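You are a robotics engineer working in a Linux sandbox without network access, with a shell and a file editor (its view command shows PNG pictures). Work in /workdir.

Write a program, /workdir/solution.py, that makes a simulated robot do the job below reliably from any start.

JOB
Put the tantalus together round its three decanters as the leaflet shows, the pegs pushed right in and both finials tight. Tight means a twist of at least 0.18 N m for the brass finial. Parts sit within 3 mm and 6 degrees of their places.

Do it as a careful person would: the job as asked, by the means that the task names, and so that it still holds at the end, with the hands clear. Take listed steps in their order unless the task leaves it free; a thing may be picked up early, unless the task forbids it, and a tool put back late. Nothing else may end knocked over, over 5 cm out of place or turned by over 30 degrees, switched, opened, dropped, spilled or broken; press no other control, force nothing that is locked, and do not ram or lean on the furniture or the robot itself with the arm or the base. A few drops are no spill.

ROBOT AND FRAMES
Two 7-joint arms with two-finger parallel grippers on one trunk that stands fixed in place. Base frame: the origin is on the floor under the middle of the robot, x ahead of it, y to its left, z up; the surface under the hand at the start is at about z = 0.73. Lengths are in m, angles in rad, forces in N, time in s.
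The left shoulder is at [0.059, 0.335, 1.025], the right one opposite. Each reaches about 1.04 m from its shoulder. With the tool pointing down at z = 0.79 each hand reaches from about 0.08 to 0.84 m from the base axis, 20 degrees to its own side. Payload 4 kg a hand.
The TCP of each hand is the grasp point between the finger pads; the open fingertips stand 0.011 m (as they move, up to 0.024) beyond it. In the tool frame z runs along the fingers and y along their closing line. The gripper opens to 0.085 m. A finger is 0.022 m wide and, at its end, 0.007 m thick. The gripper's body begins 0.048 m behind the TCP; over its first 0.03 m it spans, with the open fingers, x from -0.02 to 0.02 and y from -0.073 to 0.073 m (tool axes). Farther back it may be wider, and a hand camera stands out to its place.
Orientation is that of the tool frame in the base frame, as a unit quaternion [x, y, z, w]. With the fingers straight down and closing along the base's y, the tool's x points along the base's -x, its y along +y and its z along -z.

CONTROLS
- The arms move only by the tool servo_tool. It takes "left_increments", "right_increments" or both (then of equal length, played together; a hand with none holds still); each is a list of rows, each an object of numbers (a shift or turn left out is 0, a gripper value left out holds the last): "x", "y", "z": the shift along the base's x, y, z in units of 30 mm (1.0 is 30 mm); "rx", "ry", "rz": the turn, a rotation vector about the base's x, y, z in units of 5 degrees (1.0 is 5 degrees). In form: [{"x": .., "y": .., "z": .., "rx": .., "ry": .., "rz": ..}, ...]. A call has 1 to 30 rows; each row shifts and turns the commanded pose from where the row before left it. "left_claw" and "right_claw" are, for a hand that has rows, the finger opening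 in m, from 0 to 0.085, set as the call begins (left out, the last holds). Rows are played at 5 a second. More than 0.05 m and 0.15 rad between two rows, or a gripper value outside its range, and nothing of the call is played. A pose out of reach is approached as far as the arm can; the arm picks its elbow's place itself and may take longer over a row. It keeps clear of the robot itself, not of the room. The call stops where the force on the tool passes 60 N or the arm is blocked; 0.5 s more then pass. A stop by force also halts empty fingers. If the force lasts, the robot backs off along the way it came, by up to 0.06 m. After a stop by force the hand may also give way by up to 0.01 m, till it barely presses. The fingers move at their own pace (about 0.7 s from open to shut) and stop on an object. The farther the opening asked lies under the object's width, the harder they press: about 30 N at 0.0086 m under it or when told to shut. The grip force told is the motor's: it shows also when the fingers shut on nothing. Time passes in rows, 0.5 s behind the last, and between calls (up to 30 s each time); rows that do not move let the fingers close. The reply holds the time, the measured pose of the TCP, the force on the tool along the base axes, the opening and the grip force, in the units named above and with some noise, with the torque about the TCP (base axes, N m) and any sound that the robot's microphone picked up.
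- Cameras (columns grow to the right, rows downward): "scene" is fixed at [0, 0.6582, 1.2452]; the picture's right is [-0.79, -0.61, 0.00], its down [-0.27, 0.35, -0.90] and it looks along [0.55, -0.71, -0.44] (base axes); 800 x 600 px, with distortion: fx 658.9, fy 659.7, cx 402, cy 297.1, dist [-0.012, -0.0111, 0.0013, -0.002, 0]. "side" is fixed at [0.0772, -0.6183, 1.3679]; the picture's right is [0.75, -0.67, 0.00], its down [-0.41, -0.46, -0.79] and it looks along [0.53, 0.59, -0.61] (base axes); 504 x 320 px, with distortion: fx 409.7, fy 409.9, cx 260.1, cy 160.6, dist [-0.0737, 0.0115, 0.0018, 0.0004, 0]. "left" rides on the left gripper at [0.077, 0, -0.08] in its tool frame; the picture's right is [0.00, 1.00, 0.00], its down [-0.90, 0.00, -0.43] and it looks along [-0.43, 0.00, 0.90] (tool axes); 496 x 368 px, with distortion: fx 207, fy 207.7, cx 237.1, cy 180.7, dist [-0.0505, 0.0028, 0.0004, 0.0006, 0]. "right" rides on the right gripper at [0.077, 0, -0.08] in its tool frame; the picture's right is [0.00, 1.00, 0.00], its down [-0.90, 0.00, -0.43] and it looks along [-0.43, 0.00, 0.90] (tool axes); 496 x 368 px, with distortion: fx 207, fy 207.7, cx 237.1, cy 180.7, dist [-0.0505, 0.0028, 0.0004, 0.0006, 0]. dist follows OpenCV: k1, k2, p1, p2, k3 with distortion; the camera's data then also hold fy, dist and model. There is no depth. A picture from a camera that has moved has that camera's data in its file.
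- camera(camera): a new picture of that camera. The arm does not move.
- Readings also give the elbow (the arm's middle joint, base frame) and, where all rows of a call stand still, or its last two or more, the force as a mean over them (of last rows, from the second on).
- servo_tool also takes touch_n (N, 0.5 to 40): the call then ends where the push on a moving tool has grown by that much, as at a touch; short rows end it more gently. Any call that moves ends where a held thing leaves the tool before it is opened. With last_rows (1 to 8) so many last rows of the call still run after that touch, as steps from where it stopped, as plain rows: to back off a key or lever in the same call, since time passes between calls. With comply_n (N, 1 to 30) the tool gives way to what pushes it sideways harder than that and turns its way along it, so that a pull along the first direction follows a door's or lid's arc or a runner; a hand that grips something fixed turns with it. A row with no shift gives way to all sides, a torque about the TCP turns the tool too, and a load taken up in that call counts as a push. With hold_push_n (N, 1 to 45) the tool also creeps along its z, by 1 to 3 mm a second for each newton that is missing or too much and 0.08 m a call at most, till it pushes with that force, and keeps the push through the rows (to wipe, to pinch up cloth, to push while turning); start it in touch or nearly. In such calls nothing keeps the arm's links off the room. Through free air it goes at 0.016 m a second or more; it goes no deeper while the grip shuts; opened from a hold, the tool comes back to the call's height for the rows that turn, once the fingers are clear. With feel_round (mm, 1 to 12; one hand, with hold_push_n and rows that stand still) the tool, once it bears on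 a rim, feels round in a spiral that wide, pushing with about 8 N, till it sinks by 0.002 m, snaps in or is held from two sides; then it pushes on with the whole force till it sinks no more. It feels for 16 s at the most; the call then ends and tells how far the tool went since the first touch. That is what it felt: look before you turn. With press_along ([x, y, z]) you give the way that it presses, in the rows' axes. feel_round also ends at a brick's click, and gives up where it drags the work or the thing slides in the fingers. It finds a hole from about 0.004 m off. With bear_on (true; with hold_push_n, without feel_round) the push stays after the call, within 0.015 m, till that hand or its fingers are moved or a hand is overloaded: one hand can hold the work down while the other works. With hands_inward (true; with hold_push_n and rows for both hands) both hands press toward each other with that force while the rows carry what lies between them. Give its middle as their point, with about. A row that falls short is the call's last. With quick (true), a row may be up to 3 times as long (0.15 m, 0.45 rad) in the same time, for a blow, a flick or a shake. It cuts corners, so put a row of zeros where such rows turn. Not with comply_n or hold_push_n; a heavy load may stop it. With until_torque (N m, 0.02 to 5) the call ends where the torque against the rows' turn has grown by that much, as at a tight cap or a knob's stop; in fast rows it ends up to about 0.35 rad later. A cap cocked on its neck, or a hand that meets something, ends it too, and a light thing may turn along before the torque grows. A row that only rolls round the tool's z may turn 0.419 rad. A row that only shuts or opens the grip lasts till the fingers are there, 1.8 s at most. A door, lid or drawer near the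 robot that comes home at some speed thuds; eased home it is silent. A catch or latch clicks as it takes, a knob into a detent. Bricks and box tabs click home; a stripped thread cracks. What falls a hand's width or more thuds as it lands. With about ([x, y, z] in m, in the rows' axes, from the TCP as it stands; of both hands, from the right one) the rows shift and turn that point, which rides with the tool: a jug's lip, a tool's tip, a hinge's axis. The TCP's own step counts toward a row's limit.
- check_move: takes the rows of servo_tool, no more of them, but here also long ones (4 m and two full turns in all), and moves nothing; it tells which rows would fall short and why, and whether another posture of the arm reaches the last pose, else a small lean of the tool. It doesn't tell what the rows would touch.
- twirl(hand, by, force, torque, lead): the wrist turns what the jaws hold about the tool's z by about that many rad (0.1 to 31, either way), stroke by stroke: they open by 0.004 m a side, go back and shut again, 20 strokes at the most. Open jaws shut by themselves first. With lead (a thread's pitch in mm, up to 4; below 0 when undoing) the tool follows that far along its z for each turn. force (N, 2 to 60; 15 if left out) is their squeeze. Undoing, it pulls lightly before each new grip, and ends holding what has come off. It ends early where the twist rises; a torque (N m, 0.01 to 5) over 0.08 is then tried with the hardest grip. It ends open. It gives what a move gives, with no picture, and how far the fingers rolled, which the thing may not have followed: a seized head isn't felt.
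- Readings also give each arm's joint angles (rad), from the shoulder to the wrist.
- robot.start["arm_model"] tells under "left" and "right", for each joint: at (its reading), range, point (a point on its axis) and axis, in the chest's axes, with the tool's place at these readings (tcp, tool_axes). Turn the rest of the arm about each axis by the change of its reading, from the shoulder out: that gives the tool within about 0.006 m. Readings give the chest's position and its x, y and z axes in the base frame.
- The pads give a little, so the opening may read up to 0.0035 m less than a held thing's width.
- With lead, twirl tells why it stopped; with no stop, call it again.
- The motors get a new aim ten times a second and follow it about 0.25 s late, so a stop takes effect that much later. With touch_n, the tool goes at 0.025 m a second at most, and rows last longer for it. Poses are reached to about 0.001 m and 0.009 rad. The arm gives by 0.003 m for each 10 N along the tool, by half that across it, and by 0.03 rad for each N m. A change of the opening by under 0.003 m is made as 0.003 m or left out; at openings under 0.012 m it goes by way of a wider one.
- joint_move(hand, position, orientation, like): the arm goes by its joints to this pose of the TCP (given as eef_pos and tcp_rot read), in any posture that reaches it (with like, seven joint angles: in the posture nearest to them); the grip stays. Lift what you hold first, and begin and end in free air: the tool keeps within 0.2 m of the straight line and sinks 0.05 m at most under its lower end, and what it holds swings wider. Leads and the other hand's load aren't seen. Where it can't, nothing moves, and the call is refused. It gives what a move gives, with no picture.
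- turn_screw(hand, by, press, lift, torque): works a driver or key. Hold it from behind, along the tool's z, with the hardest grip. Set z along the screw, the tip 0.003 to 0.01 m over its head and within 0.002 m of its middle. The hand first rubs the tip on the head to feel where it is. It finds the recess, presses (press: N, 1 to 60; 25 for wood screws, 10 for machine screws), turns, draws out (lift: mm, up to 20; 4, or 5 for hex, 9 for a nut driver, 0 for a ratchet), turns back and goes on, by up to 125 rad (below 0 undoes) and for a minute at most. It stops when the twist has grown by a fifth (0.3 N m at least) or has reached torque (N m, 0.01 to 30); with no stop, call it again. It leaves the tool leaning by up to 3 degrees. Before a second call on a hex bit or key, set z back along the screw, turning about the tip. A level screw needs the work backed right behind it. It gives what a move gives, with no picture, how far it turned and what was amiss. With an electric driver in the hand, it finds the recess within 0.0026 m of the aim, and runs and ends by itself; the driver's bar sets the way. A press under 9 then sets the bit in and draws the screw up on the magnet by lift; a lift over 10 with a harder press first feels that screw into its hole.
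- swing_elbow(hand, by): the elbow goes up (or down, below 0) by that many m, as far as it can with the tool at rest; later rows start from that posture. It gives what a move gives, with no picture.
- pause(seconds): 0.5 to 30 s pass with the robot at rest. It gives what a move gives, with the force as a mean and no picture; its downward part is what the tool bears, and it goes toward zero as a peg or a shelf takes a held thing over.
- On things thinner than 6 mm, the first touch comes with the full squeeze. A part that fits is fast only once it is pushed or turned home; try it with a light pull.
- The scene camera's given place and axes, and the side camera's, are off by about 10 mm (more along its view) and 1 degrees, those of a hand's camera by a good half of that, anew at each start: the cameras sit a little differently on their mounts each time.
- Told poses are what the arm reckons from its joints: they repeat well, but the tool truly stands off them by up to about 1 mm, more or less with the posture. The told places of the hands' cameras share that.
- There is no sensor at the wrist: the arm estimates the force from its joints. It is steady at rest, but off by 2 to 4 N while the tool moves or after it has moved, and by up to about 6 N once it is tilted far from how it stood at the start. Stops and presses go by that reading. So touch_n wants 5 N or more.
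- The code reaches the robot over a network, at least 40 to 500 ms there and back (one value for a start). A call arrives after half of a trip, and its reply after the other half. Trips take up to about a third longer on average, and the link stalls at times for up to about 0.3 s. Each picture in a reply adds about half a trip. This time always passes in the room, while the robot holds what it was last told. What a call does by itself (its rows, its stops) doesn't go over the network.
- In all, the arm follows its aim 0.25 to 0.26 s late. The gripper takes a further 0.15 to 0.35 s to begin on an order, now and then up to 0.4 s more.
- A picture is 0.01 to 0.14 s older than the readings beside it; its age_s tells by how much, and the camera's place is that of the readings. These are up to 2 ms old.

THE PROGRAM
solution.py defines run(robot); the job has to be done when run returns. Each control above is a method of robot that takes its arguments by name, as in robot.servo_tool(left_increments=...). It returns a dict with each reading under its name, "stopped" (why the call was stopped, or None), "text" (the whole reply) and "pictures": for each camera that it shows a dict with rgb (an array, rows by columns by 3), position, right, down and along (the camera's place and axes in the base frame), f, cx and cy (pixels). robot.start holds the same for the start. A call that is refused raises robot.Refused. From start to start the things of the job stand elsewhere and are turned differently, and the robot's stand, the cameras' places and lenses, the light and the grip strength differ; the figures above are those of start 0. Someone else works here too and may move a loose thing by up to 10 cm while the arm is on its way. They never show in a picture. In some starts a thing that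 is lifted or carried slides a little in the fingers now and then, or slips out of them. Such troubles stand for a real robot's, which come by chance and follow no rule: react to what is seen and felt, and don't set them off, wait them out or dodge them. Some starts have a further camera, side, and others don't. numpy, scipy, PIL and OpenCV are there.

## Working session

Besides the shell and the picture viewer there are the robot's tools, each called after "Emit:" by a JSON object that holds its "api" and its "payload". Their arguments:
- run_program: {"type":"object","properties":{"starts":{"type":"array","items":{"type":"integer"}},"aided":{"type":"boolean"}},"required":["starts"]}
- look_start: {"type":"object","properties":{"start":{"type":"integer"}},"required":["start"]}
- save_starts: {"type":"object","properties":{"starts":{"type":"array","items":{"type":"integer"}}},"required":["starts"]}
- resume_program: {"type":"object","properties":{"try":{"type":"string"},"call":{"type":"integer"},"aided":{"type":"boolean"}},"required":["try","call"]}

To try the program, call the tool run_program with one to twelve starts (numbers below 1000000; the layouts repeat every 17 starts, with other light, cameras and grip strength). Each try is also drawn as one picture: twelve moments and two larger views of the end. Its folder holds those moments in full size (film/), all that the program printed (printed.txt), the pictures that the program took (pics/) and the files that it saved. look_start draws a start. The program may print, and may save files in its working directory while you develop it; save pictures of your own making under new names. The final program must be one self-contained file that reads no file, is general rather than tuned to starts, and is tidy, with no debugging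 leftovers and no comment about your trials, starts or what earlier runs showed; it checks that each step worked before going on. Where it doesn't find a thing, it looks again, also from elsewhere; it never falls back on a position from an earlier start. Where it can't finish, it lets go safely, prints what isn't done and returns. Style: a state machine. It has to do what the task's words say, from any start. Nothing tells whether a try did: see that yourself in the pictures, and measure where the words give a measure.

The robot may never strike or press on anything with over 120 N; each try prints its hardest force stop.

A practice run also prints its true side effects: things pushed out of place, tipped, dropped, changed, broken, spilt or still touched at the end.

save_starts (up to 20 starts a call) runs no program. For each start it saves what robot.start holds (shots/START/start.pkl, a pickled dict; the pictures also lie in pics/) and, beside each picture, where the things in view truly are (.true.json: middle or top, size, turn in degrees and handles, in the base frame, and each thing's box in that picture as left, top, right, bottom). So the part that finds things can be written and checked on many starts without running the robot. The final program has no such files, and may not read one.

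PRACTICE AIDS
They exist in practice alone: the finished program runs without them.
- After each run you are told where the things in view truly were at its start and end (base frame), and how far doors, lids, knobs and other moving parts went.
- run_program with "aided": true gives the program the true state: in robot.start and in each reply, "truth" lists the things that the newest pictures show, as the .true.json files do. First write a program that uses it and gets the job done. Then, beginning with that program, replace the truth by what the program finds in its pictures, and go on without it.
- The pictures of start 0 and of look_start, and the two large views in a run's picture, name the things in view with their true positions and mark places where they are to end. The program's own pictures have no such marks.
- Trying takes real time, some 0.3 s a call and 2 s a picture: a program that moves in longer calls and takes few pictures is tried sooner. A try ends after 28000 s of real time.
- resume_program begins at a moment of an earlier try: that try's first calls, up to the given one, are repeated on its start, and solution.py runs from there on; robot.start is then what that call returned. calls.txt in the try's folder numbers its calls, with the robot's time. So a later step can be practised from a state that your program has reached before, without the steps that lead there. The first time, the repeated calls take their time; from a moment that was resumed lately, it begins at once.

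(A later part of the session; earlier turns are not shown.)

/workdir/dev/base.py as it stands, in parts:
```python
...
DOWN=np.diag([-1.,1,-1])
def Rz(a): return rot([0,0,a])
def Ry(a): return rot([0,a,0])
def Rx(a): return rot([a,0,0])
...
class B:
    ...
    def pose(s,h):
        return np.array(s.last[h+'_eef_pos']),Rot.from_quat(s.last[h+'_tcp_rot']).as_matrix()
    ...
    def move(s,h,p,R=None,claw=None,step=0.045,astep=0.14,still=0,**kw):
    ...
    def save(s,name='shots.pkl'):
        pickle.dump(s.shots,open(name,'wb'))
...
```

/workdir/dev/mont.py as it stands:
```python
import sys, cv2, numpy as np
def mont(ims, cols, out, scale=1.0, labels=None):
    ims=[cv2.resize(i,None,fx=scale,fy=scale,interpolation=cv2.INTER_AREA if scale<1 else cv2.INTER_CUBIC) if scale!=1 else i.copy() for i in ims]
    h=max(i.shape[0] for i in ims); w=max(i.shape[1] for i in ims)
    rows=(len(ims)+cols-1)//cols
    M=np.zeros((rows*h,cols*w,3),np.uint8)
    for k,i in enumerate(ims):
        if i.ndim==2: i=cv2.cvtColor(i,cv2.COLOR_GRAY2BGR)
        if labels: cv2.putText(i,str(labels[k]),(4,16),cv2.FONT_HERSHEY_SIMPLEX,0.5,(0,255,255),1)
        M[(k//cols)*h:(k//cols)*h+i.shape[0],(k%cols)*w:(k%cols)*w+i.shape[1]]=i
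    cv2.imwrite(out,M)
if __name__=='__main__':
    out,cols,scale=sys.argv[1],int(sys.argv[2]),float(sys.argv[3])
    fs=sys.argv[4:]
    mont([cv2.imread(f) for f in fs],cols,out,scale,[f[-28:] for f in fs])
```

```bash
cd /workdir; ls -R runs/002_start0 | head -50; head -c 4500 runs/002_start0/printed.txt; echo; head -8 runs/002_start0/calls.txt | cut -c1-250
```

```text
runs/002_start0:
calls.txt
film
film.png
pics
printed.txt
shots.pkl
solution.py

runs/002_start0/film:
00_0s.png
01_6s.png
02_13s.png
03_13s.png
04_19s.png
05_24s.png
06_29s.png
07_35s.png
08_40s.png
09_40s.png
10_46s.png
11_49s.png

runs/002_start0/pics:
000_left.json
000_left.png
000_right.json
000_right.png
000_scene.json
000_scene.png
000_side.json
000_side.png
002_left.json
002_left.png
007_right.json
007_right.png
011_right.json
011_right.png
014_right.json
014_right.png
018_right.json
018_right.png
021_right.json
021_right.png
025_right.json
025_right.png
029_right.json
029_right.png
032_right.json
032_right.png
/workdir/runs/002_start0 ['.link', 'solution.py', 'printed.txt', 'pics'] 2
['Refused', 'start']
dict_keys(['stopped', 'text', 'time', 'left_eef_pos', 'left_tcp_rot', 'left_force', 'left_moment', 'left_width', 'left_finger_force', 'left_joint angles', 'left_elbow', 'right_eef_pos', 'right_tcp_rot', 'right_force', 'right_moment', 'right_width', 'right_finger_force', 'right_joint angles', 'right_elbow', 'chest position', 'chest axes', 'truth', 'pictures', 'arm_model'])
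left t 1.2 err mm [-0.1  0.5  0.4] deg [-0.23 -0.11  0.  ] F [-0.4, 0.6, 0.2] w 0.0852 q [-0.443, 0.124, -0.588, 1.737, 0.068, 1.3, 2.983]
0.9621288776397705 dict_keys(['stopped', 'text', 'time', 'left_eef_pos', 'left_tcp_rot', 'left_force', 'left_moment', 'left_width', 'left_finger_force', 'left_joint angles', 'left_elbow', 'right_eef_pos', 'right_tcp_rot', 'right_force', 'right_moment', 'right_width', 'right_finger_force', 'right_joint angles', 'right_elbow', "left joints allow a turn about the tool's z of", 'chest position', 'chest axes', 'truth', 'pictures']) dict_keys([])
time: 1.2
left_eef_pos: [0.3999, 0.3005, 1.0504]
left_tcp_rot: [0.0, 1.0, -0.002, 0.001]
left_force: [-0.4, 0.6, 0.2]
left_moment: [-0.09, -0.08, -0.02]
left_width: 0.0852
left_finger_force: 0.0
left_joint angles: [-0.443, 0.124, -0.588, 1.737, 0.068, 1.3, 2.983]
left_elbow: [0.1009, 0.357, 1.443]
right_eef_pos: [0.4403, -0.1315, 1.0681]
right_tcp_rot: [0.0, 1.0, 0.001, 0.0]
right_force: [0.5, 0.5, -0.1]
right_moment: [0.05, 0.14, -0.09]
right_width: 0.0852
right_finger_force: 0.2
right_joint angles: [-0.01, 0.367, -0.714, 1.429, 0.239, 1.433, 2.438]
right_elbow: [0.2071, -0.3381, 1.4189]
left joints allow a turn about the tool's z of: [0.0, -6.109]
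chest position: [0.0001, 0.0, 1.0249]
chest axes: [[1.0, 0.0, 0.0], [0.0, 1.0, 0.0], [0.0, 0.0, 1.0]]
0.6503510475158691 dict_keys(['stopped', 'text', 'taken', 'truth', 'pictures'])
taken
[{'name': 'tantalus plinth', 'centre': [0.528, -0.004, 0.747], 'size': [0.304, 0.095, 0.034], 'yaw': -93.0, 'tilt': 0, 'foot_top_z': [0.73, 0.764]}, {'name': 'green decanter', 'centre': [0.776, 0.291, 0.797], 'size': [0.058, 0.058, 0.135], 'yaw': 141.0, 'tilt': 0, 'foot_top_z': [0.73, 0.865]}, {'name': 'green stopper', 'centre': [0.478, 0.292, 0.756], 'size': [0.03, 0.03, 0.052], 'yaw': -23.0, 'tilt': 0, 'foot_top_z': [0.73, 0.782]}, {'name': 'red decanter', 'centre': [0.447, 0.221, 0.797], 'size': [0.058, 0.058, 0.135], 'yaw': 5.0, 'tilt': 0, 'foot_top_z': [0.73, 0.865]}, {'name': 'red stopper', 'centre': [0.435, 0.129, 0.756], 'size': [0.03, 0.03, 0.052], 'yaw': 125.0, 'tilt': 0, 'foot_top_z': [0.73, 0.782]}, {'name': 'blue decanter', 'centre': [0.587, 0.226, 0.797], 'size': [0.058, 0.058, 0.135], 'yaw': 90.0, 'tilt': 0, 'foot_top_z': [0.73, 0.865]}, {'name': 'blue stopper', 'centre': [0.38, 0.078, 0.756], 'size': [0.03, 0.03, 0.052], 'yaw': 15.0, 'tilt': 0, 'foot_top_z': [0.73, 0.782]}, {'name': 'locking bar', 'centre': [0.679, -0.031, 0.759], 'size': [0.292, 0.038, 0.058], 'yaw': -90.0, 'tilt': 0, 'foot_top_z': [0.73, 0.788]}, {'name': 'end post', 'centre': [0.481, -0.217, 0.753], 'size': [0.026, 0.046, 0.211], 'yaw': 81.0, 'tilt': 90, 'foot_top_z': [0.73, 0.776]}, {'name': 'brass peg', 'centre': [0.385, 0.018, 0.746], 'size': [0.015, 0.015, 0.088], 'yaw': 90.0, 'tilt': 90, 'foot_top_z': [0.739, 0.754]}, {'name': 'end post', 'centre': [0.597, -0.295, 0.753], 'size': [0.026, 0.046, 0.211], 'yaw': 86.0, 'tilt': 90, 'foot_top_z': [0.73, 0.776]}, {'name': 'brass peg', 'centre': [0.385,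 -0.038, 0.746], 'size': [0.015, 0.015, 0.088], 'yaw': 90.0, 'tilt': 90, 'foot_top_z': [0.739, 0.754]}, {'name': 'brass finial', 'centre': [0.336, -0.087, 0.743], 'size': [0.026, 0.026, 0.026], 'yaw': -168.0, 'tilt': 0, 'foot_top_z': [0.73, 0.756]}, {'name': 'brass finial', 'centre': [0.397, -0.115, 0.743], 'size': [0.026, 0.026, 0.026], 'yaw': -85.0, 'tilt': 0, 'foot_top_z': [0.73, 0.756]}]
{'stopped': None, 'text': 'right hand would fall short: row 1, 2 (row 1: joint 6 at its end (1 is at the shoulder); short by 0.368 m and 0.0 rad; no clear posture reaches the last pose from here)', 'right hand would fall short': 'row 1, 2 (row 1: joint 6 at its end (1 is at the shoulder); short by 0.368 m and 0.0 rad; no clear posture reaches the last pose from here)', 'truth': [{'name': 'tantalus plinth', 'centre': [0.528, -0.004, 0.747], 'size': [0.304, 0.095, 0.034], 'yaw': -93.0, 'tilt': 0, 'foot_top_z': [0.73, 0.764]}, {'name': 'green decanter', 'centre': [0.776, 0.291, 0.797], 's
1 1.2 s servo_tool
2 1.3 s camera
3 1.4 s check_move
4 1.5 s check_move
5 3.2 s servo_tool
6 4.4 s servo_tool
7 4.5 s camera
8 5.7 s servo_tool
```

```bash
cd /workdir; ls runs/002_start0/pics/*.png; cd runs/002_start0/pics; python3 ../../../dev/mont.py ../../../view/a.png 3 1.35 007_right.png 011_right.png 014_right.png 018_right.png 021_right.png 025_right.png 029_right.png 032_right.png 03[5-9]_right.png;  python3 ../../../dev/mont.py ../../../view/b.png 3 1.35 03[5-9]_left.png 04*_left.png
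```

```text
runs/002_start0/pics/000_left.png
runs/002_start0/pics/000_right.png
runs/002_start0/pics/000_scene.png
runs/002_start0/pics/000_side.png
runs/002_start0/pics/002_left.png
runs/002_start0/pics/007_right.png
runs/002_start0/pics/011_right.png
runs/002_start0/pics/014_right.png
runs/002_start0/pics/018_right.png
runs/002_start0/pics/021_right.png
runs/002_start0/pics/025_right.png
runs/002_start0/pics/029_right.png
runs/002_start0/pics/032_right.png
runs/002_start0/pics/036_right.png
runs/002_start0/pics/040_right.png
runs/002_start0/pics/044_left.png
runs/002_start0/pics/049_left.png
runs/002_start0/pics/054_left.png[ WARN:0@0.008] global loadsave.cpp:275 findDecoder imread_('03[5-9]_left.png'): can't open/read file: check file path/integrity
Traceback (most recent call last):
  File "/workdir/runs/002_start0/pics/../../../dev/mont.py", line 15, in <module>
    mont([cv2.imread(f) for f in fs],cols,out,scale,[f[-28:] for f in fs])
    ~~~~^^^^^^^^^^^^^^^^^^^^^^^^^^^^^^^^^^^^^^^^^^^^^^^^^^^^^^^^^^^^^^^^^^
  File "/workdir/runs/002_start0/pics/../../../dev/mont.py", line 3, in mont
    ims=[cv2.resize(i,None,fx=scale,fy=scale,interpolation=cv2.INTER_AREA if scale<1 else cv2.INTER_CUBIC) if scale!=1 else i.copy() for i in ims]
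         ~~~~~~~~~~^^^^^^^^^^^^^^^^^^^^^^^^^^^^^^^^^^^^^^^^^^^^^^^^^^^^^^^^^^^^^^^^^^^^^^^^^^^^^^^^^^^^^^^
cv2.error: OpenCV(4.12.0) /io/opencv/modules/imgproc/src/resize.cpp:4208: error: (-215:Assertion failed) !ssize.empty() in function 'resize'
```

View /workdir/view/a.png

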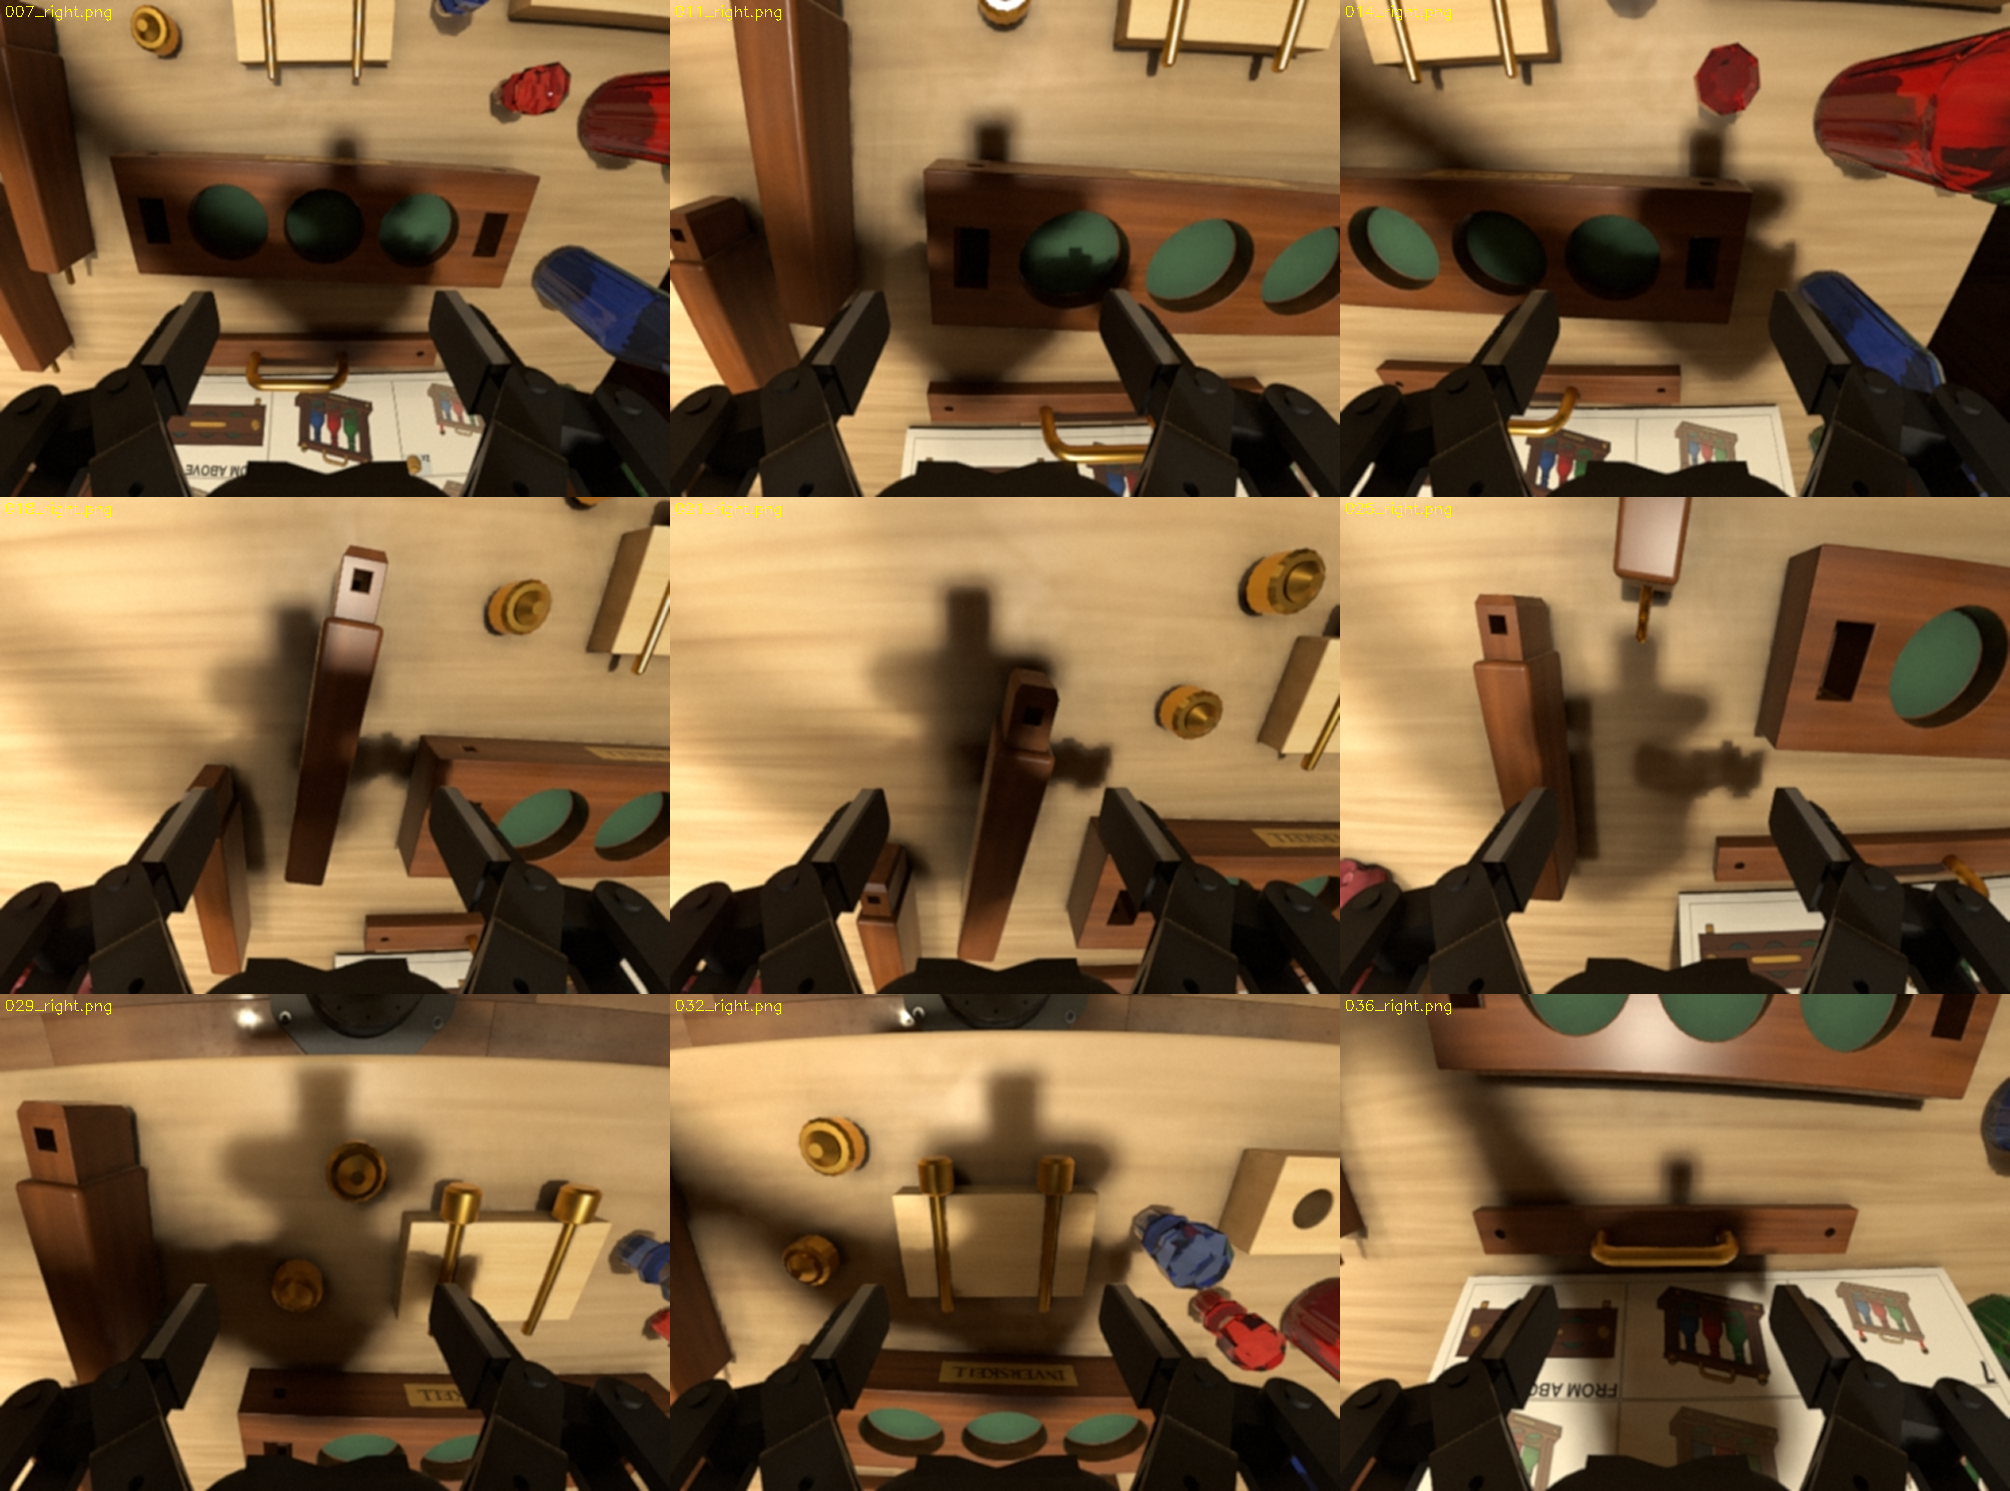

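View /workdir/view/b.png

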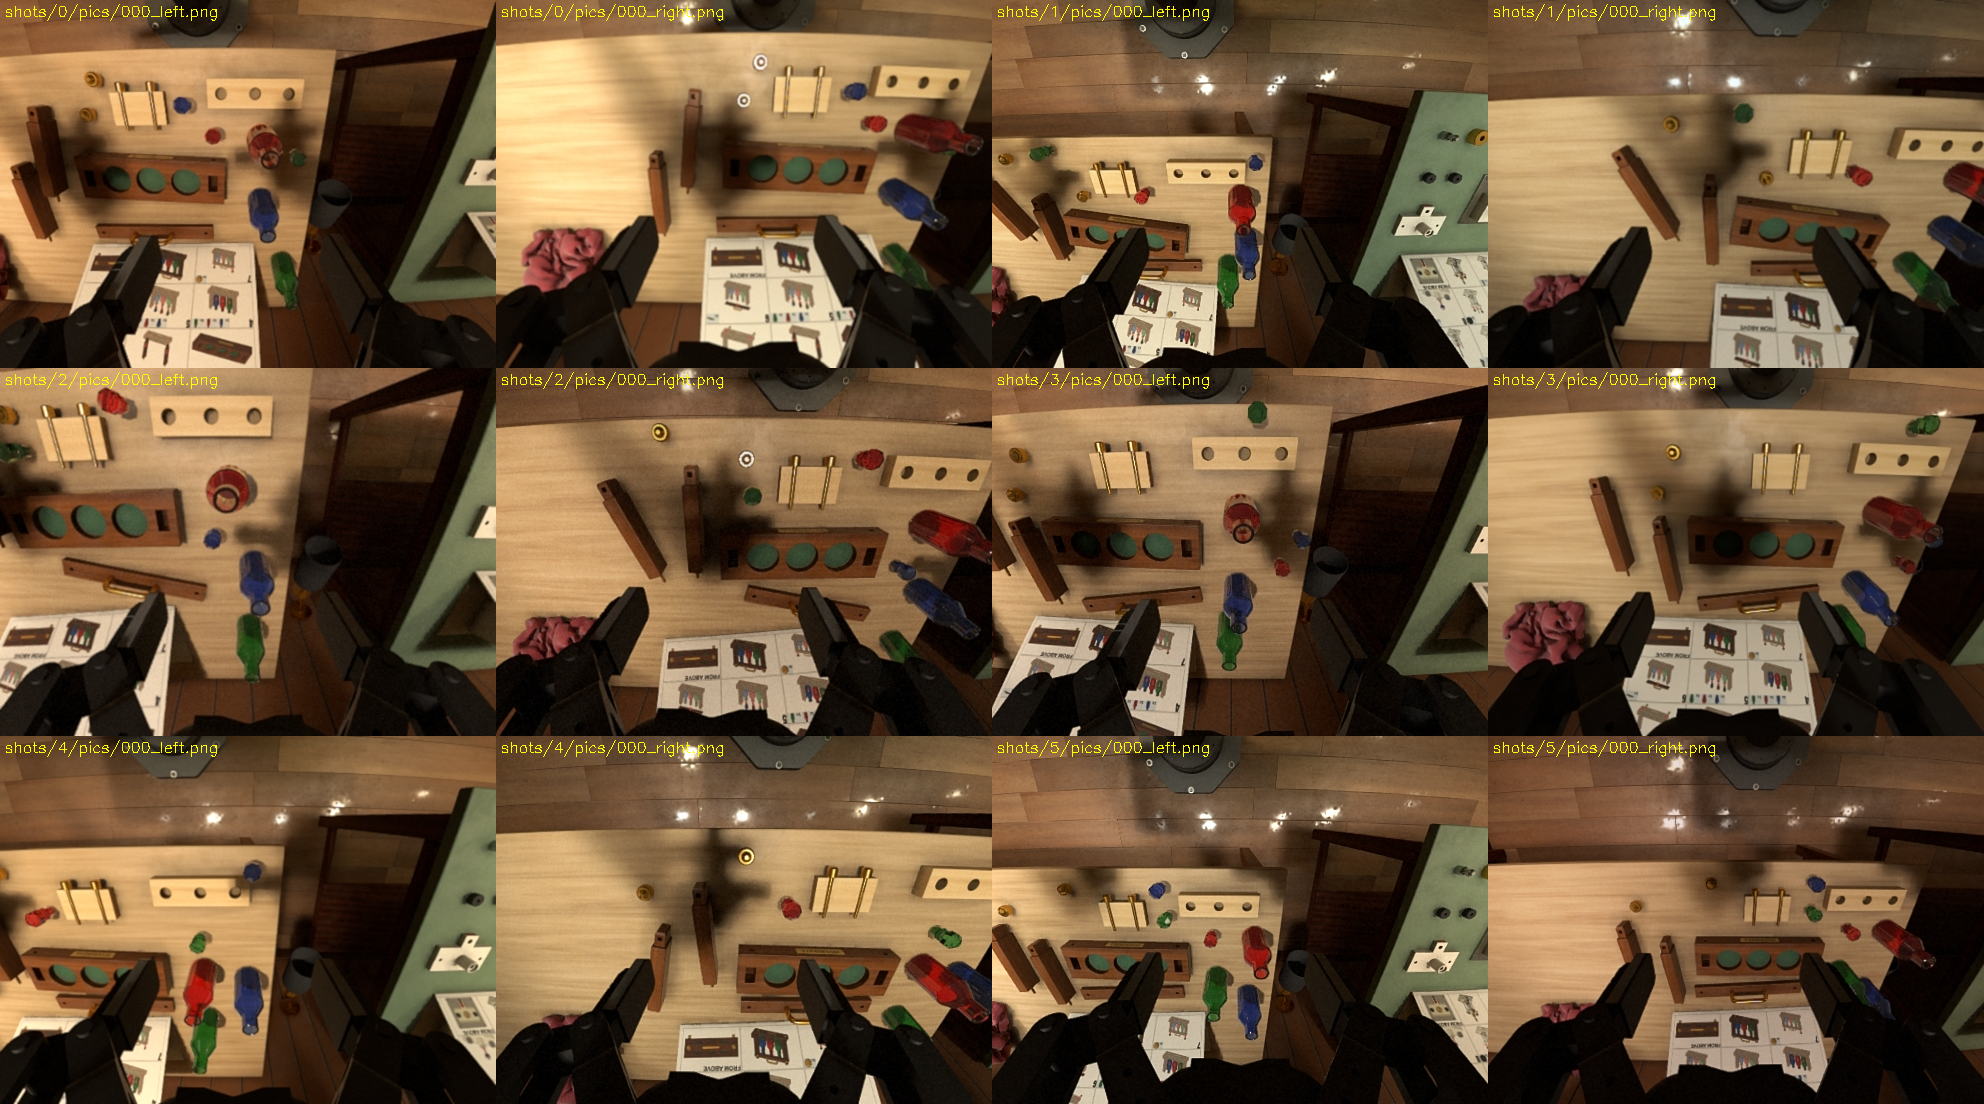

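```bash
cd /workdir; cat > dev/x2.py <<'EOF'
def run(robot):
    b=B(robot)
    def shot(h,tag):
        b.shot(h,tag)
        for k in b.last:
            if k.startswith(h): b.shots[-1]['r_'+k]=b.last[k]
    def view(h,p,R,tag,safe=0.97,claw=None):
        p=np.array(p,float)
        q,Q=b.pose(h)
        if safe:
            if q[2]<safe-0.005: b.move(h,[q[0],q[1],safe],Q)
            b.move(h,[p[0],p[1],max(safe,p[2])],R)
        b.move(h,p,R,still=3,claw=claw); shot(h,tag)
    b.move('right',[0.35,-0.55,1.05],DOWN)
    h='left'
    # calibration-like set around the plinth
    for yaw in (0,-45,-90,-135,-180,-90,0,20):
        view(h,[0.53,0.0,0.92],Rz(-yaw*D)@DOWN if False else Rz(yaw*D)@DOWN,'cal',safe=None)
    for R in (Ry(-30*D),Ry(20*D),Rx(-30*D),Rx(30*D)):
        view(h,[0.53,0.0,0.92],R@DOWN,'cal',safe=None)
    for y in (0.11,0.0,-0.12):
        view(h,[0.56,y,0.80],DOWN,'plinth',safe=0.88)
        view(h,[0.47,y,0.82],Ry(-25*D)@DOWN,'front',safe=0.88)
    view(h,[0.41,-0.01,0.785],DOWN,'peg',safe=0.88)
    view(h,[0.39,-0.10,0.785],DOWN,'fin',safe=0.88)
    view(h,[0.42,-0.10,0.80],Rx(-35*D)@Rz(-90*D)@DOWN,'fin',safe=0.88)
    view(h,[0.43,-0.21,0.815],DOWN,'post',safe=0.88)
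    view(h,[0.56,-0.22,0.815],DOWN,'post',safe=0.88)
    view(h,[0.43,-0.17,0.83],Rx(-30*D)@Rz(-90*D)@DOWN,'post',safe=0.88)
    view(h,[0.66,0.08,0.83],DOWN,'bar',safe=0.88)
    view(h,[0.62,-0.03,0.83],Ry(-25*D)@DOWN,'bar',safe=0.88)
    view(h,[0.46,0.12,0.83],DOWN,'stop',safe=0.88)
    view(h,[0.47,0.22,0.91],DOWN,'dec')
    view(h,[0.55,0.22,0.91],DOWN,'dec')
    view(h,[0.38,0.20,0.88],Ry(-45*D)@DOWN,'dec')
    view(h,[0.33,0.12,0.83],Ry(-45*D)@DOWN,'dec')
    view(h,[0.40,-0.45+0.25,0.95],Rz(-30*D)@DOWN,'fing')
    for w in (0.06,0.04,0.02,0.0):
        view(h,[0.40,-0.45+0.25,0.95],Rz(-30*D)@DOWN,'fing',safe=None,claw=w)
        b.move(h,*b.pose(h),still=4); shot(h,'fing2')
    b.save()
EOF
cat dev/base.py dev/x2.py > solution.py
```

```text
(no output)
```

Emit:
{"api": "run_program", "payload": {"starts": [0], "aided": true}}

```text
start 0: the program ran to its end; ended at 136 s after 119 calls; force stops 0; side effects: none; picture: runs/003_start0/film.png
truly, at the start (base frame, m): tantalus plinth middle [0.528, -0.004, 0.747], turned -93.0 degrees; green decanter middle [0.776, 0.291, 0.797], turned 141.0 degrees; green stopper middle [0.478, 0.292, 0.756], turned -23.0 degrees; red decanter middle [0.447, 0.221, 0.797], turned 5.0 degrees; red stopper middle [0.435, 0.129, 0.756], turned 125.0 degrees; blue decanter middle [0.587, 0.226, 0.797], turned 90.0 degrees; blue stopper middle [0.38, 0.078, 0.756], turned 15.0 degrees; locking bar middle [0.679, -0.031, 0.759], turned -90.0 degrees; end post middle [0.481, -0.217, 0.753], turned 81.0 degrees; brass peg middle [0.385, 0.018, 0.746], turned 90.0 degrees; end post middle [0.597, -0.295, 0.753], turned 86.0 degrees; brass peg middle [0.385, -0.038, 0.746], turned 90.0 degrees;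 brass finial middle [0.336, -0.087, 0.743], turned -168.0 degrees; brass finial middle [0.397, -0.115, 0.743], turned -85.0 degrees
truly, at the end (base frame, m): tantalus plinth middle [0.528, -0.004, 0.747], turned -93.0 degrees; green decanter middle [0.776, 0.291, 0.797], turned 141.0 degrees; green stopper middle [0.478, 0.292, 0.756], turned -23.0 degrees; red decanter middle [0.447, 0.221, 0.797], turned 5.0 degrees; red stopper middle [0.435, 0.129, 0.756], turned 125.0 degrees; blue decanter middle [0.587, 0.226, 0.797], turned 90.0 degrees; blue stopper middle [0.38, 0.078, 0.756], turned 15.0 degrees; locking bar middle [0.679, -0.031, 0.759], turned -90.0 degrees; end post middle [0.481, -0.217, 0.753], turned 81.0 degrees; brass peg middle [0.385, 0.018, 0.746], turned 90.0 degrees; end post middle [0.597, -0.295, 0.753], turned 86.0 degrees; brass peg middle [0.385, -0.038, 0.746], turned 90.0 degrees; brass finial middle [0.336, -0.087, 0.743], turned -168.0 degrees; brass finial middle [0.397, -0.115, 0.743], turned -85.0 degrees
 -1.4, 1.665, 0.77, 1.384, 2.143]
left t 106.9 err mm [ 0.2 -0.4 -0.7] deg [ 0.    0.23 -0.23] F [0.1, 1.9, 1.2] w 0.0852 q [-0.391, 0.871, -1.299, 1.384, 0.829, 1.491, 2.286]
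left t 108.5 err mm [ 0.2 -0.1  0.5] deg [-0.11  0.11 -0.23] F [0.5, 0.9, 1.3] w 0.0852 q [-0.396, 0.942, -1.26, 1.487, 0.902, 1.372, 2.225]
left t 109.7 err mm [-0.3  0.2  0.1] deg [-0.   -0.11  0.  ] F [-0.4, 0.6, 1.1] w 0.0852 q [-0.394, 0.869, -1.3, 1.388, 0.829, 1.487, 2.286]
left t 112.3 err mm [ 0.9 -0.1  0.4] deg [-0.09 -0.03  0.21] F [-1.5, 0.9, -0.5] w 0.0852 q [-0.66, 0.159, -1.644, 2.534, 1.522, 0.771, 0.923]
left t 113.1 err mm [ 1.5 -0.8 89.8] deg [-0.09 -0.03  0.21] F [-0.1, -0.2, 1.0] w 0.0852 q [-0.649, 0.138, -1.614, 2.534, 1.527, 0.742, 0.922]
left t 114.9 err mm [-0.9  0.2  0. ] deg [0.23 0.33 0.34] F [-0.6, 1.2, 0.4] w 0.0852 q [0.211, 0.33, -1.339, 2.407, 1.285, 1.192, 0.73]
left t 117.6 err mm [ 0.2 -2.  59.3] deg [ 0.26  0.23 -0.02] F [-2.0, -2.0, 0.6] w 0.0852 q [0.45, 1.026, -1.499, 2.531, 1.47, 1.855, 0.232]
left t 118.7 err mm [ 0.1  0.8 -0.7] deg [0.   0.11 0.  ] F [-1.2, 0.3, 0.2] w 0.0852 q [0.222, 0.747, -1.7, 2.407, 1.318, 1.721, 0.56]
left t 121.2 err mm [-0.3 -1.4  0.5] deg [ 0.19 -0.17 -0.02] F [-0.6, 1.8, 1.2] w 0.0852 q [0.674, 1.18, -1.552, 0.756, 1.285, 1.841, 2.199]
left t 122.6 err mm [0.1 0.8 0.4] deg [-0.44  0.12  0.09] F [0.5, 0.3, 1.1] w 0.0852 q [0.639, 1.203, -1.548, 0.829, 1.278, 1.794, 2.168]
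left t 124.1 err mm [0.2 0.  0. ] deg [ 0.36  0.02 -0.02] F [0.5, 1.1, 0.9] w 0.0604 q [0.653, 1.203, -1.539, 0.808, 1.279, 1.806, 2.176]
left t 125.8 err mm [0. 0. 0.] deg [0. 0. 0.] F [0.5, 1.1, 0.9] w 0.0604 q [0.653, 1.203, -1.539, 0.808, 1.279, 1.806, 2.176]
left t 127.3 err mm [ 0.1 -0.2 -0.3] deg [-0.09 -0.33  0.09] F [0.5, 1.9, -0.1] w 0.0404 q [0.646, 1.201, -1.541, 0.826, 1.281, 1.796, 2.166]
left t 129.0 err mm [0. 0. 0.] deg [0. 0. 0.] F [0.4, 1.9, -0.1] w 0.0404 q [0.646, 1.201, -1.541, 0.826, 1.281, 1.796, 2.166]
left t 130.5 err mm [ 0.2 -0.2 -0.4] deg [-0.02  0.36 -0.02] F [0.9, 1.5, 0.6] w 0.0204 q [0.648, 1.204, -1.543, 0.81, 1.274, 1.801, 2.178]
left t 132.2 err mm [0.1 0.1 0.1] deg [0. 0. 0.] F [1.0, 1.5, 0.5] w 0.0204 q [0.648, 1.204, -1.543, 0.81, 1.274, 1.801, 2.178]
left t 133.8 err mm [-0.1 -0.2  0.6] deg [-0.09 -0.33 -0.02] F [0.4, 0.3, 2.1] w 0.0 q [0.646, 1.199, -1.539, 0.822, 1.279, 1.796, 2.168]
left t 135.5 err mm [0. 0. 0.] deg [0. 0. 0.] F [0.5, 0.4, 2.1] w 0.0 q [0.646, 1.199, -1.539, 0.822, 1.279, 1.796, 2.168]
```

```bash
cd /workdir; cat > dev/ld.py <<'EOF'
import pickle,cv2,numpy as np,sys
sys.path.insert(0,'/workdir/dev')
from mont import mont
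def load(run): return pickle.load(open(f'/workdir/runs/{run}/shots.pkl','rb'))
def bgr(p): return np.ascontiguousarray(p['rgb'][...,::-1])
EOF
python3 - <<'EOF'
import sys; sys.path.insert(0,'dev')
from ld import *
S=load('003_start0')
print(len(S),[ (i,s['tag']) for i,s in enumerate(S)])
idx=[12,13,17,18,19,20,21,22,24,26,27,29]
mont([bgr(S[i]) for i in idx],3,'view/a.png',1.3,idx)
EOF
```

```text
40 [(0, 'cal'), (1, 'cal'), (2, 'cal'), (3, 'cal'), (4, 'cal'), (5, 'cal'), (6, 'cal'), (7, 'cal'), (8, 'cal'), (9, 'cal'), (10, 'cal'), (11, 'cal'), (12, 'plinth'), (13, 'front'), (14, 'plinth'), (15, 'front'), (16, 'plinth'), (17, 'front'), (18, 'peg'), (19, 'fin'), (20, 'fin'), (21, 'post'), (22, 'post'), (23, 'post'), (24, 'bar'), (25, 'bar'), (26, 'stop'), (27, 'dec'), (28, 'dec'), (29, 'dec'), (30, 'dec'), (31, 'fing'), (32, 'fing'), (33, 'fing2'), (34, 'fing'), (35, 'fing2'), (36, 'fing'), (37, 'fing2'), (38, 'fing'), (39, 'fing2')]
```

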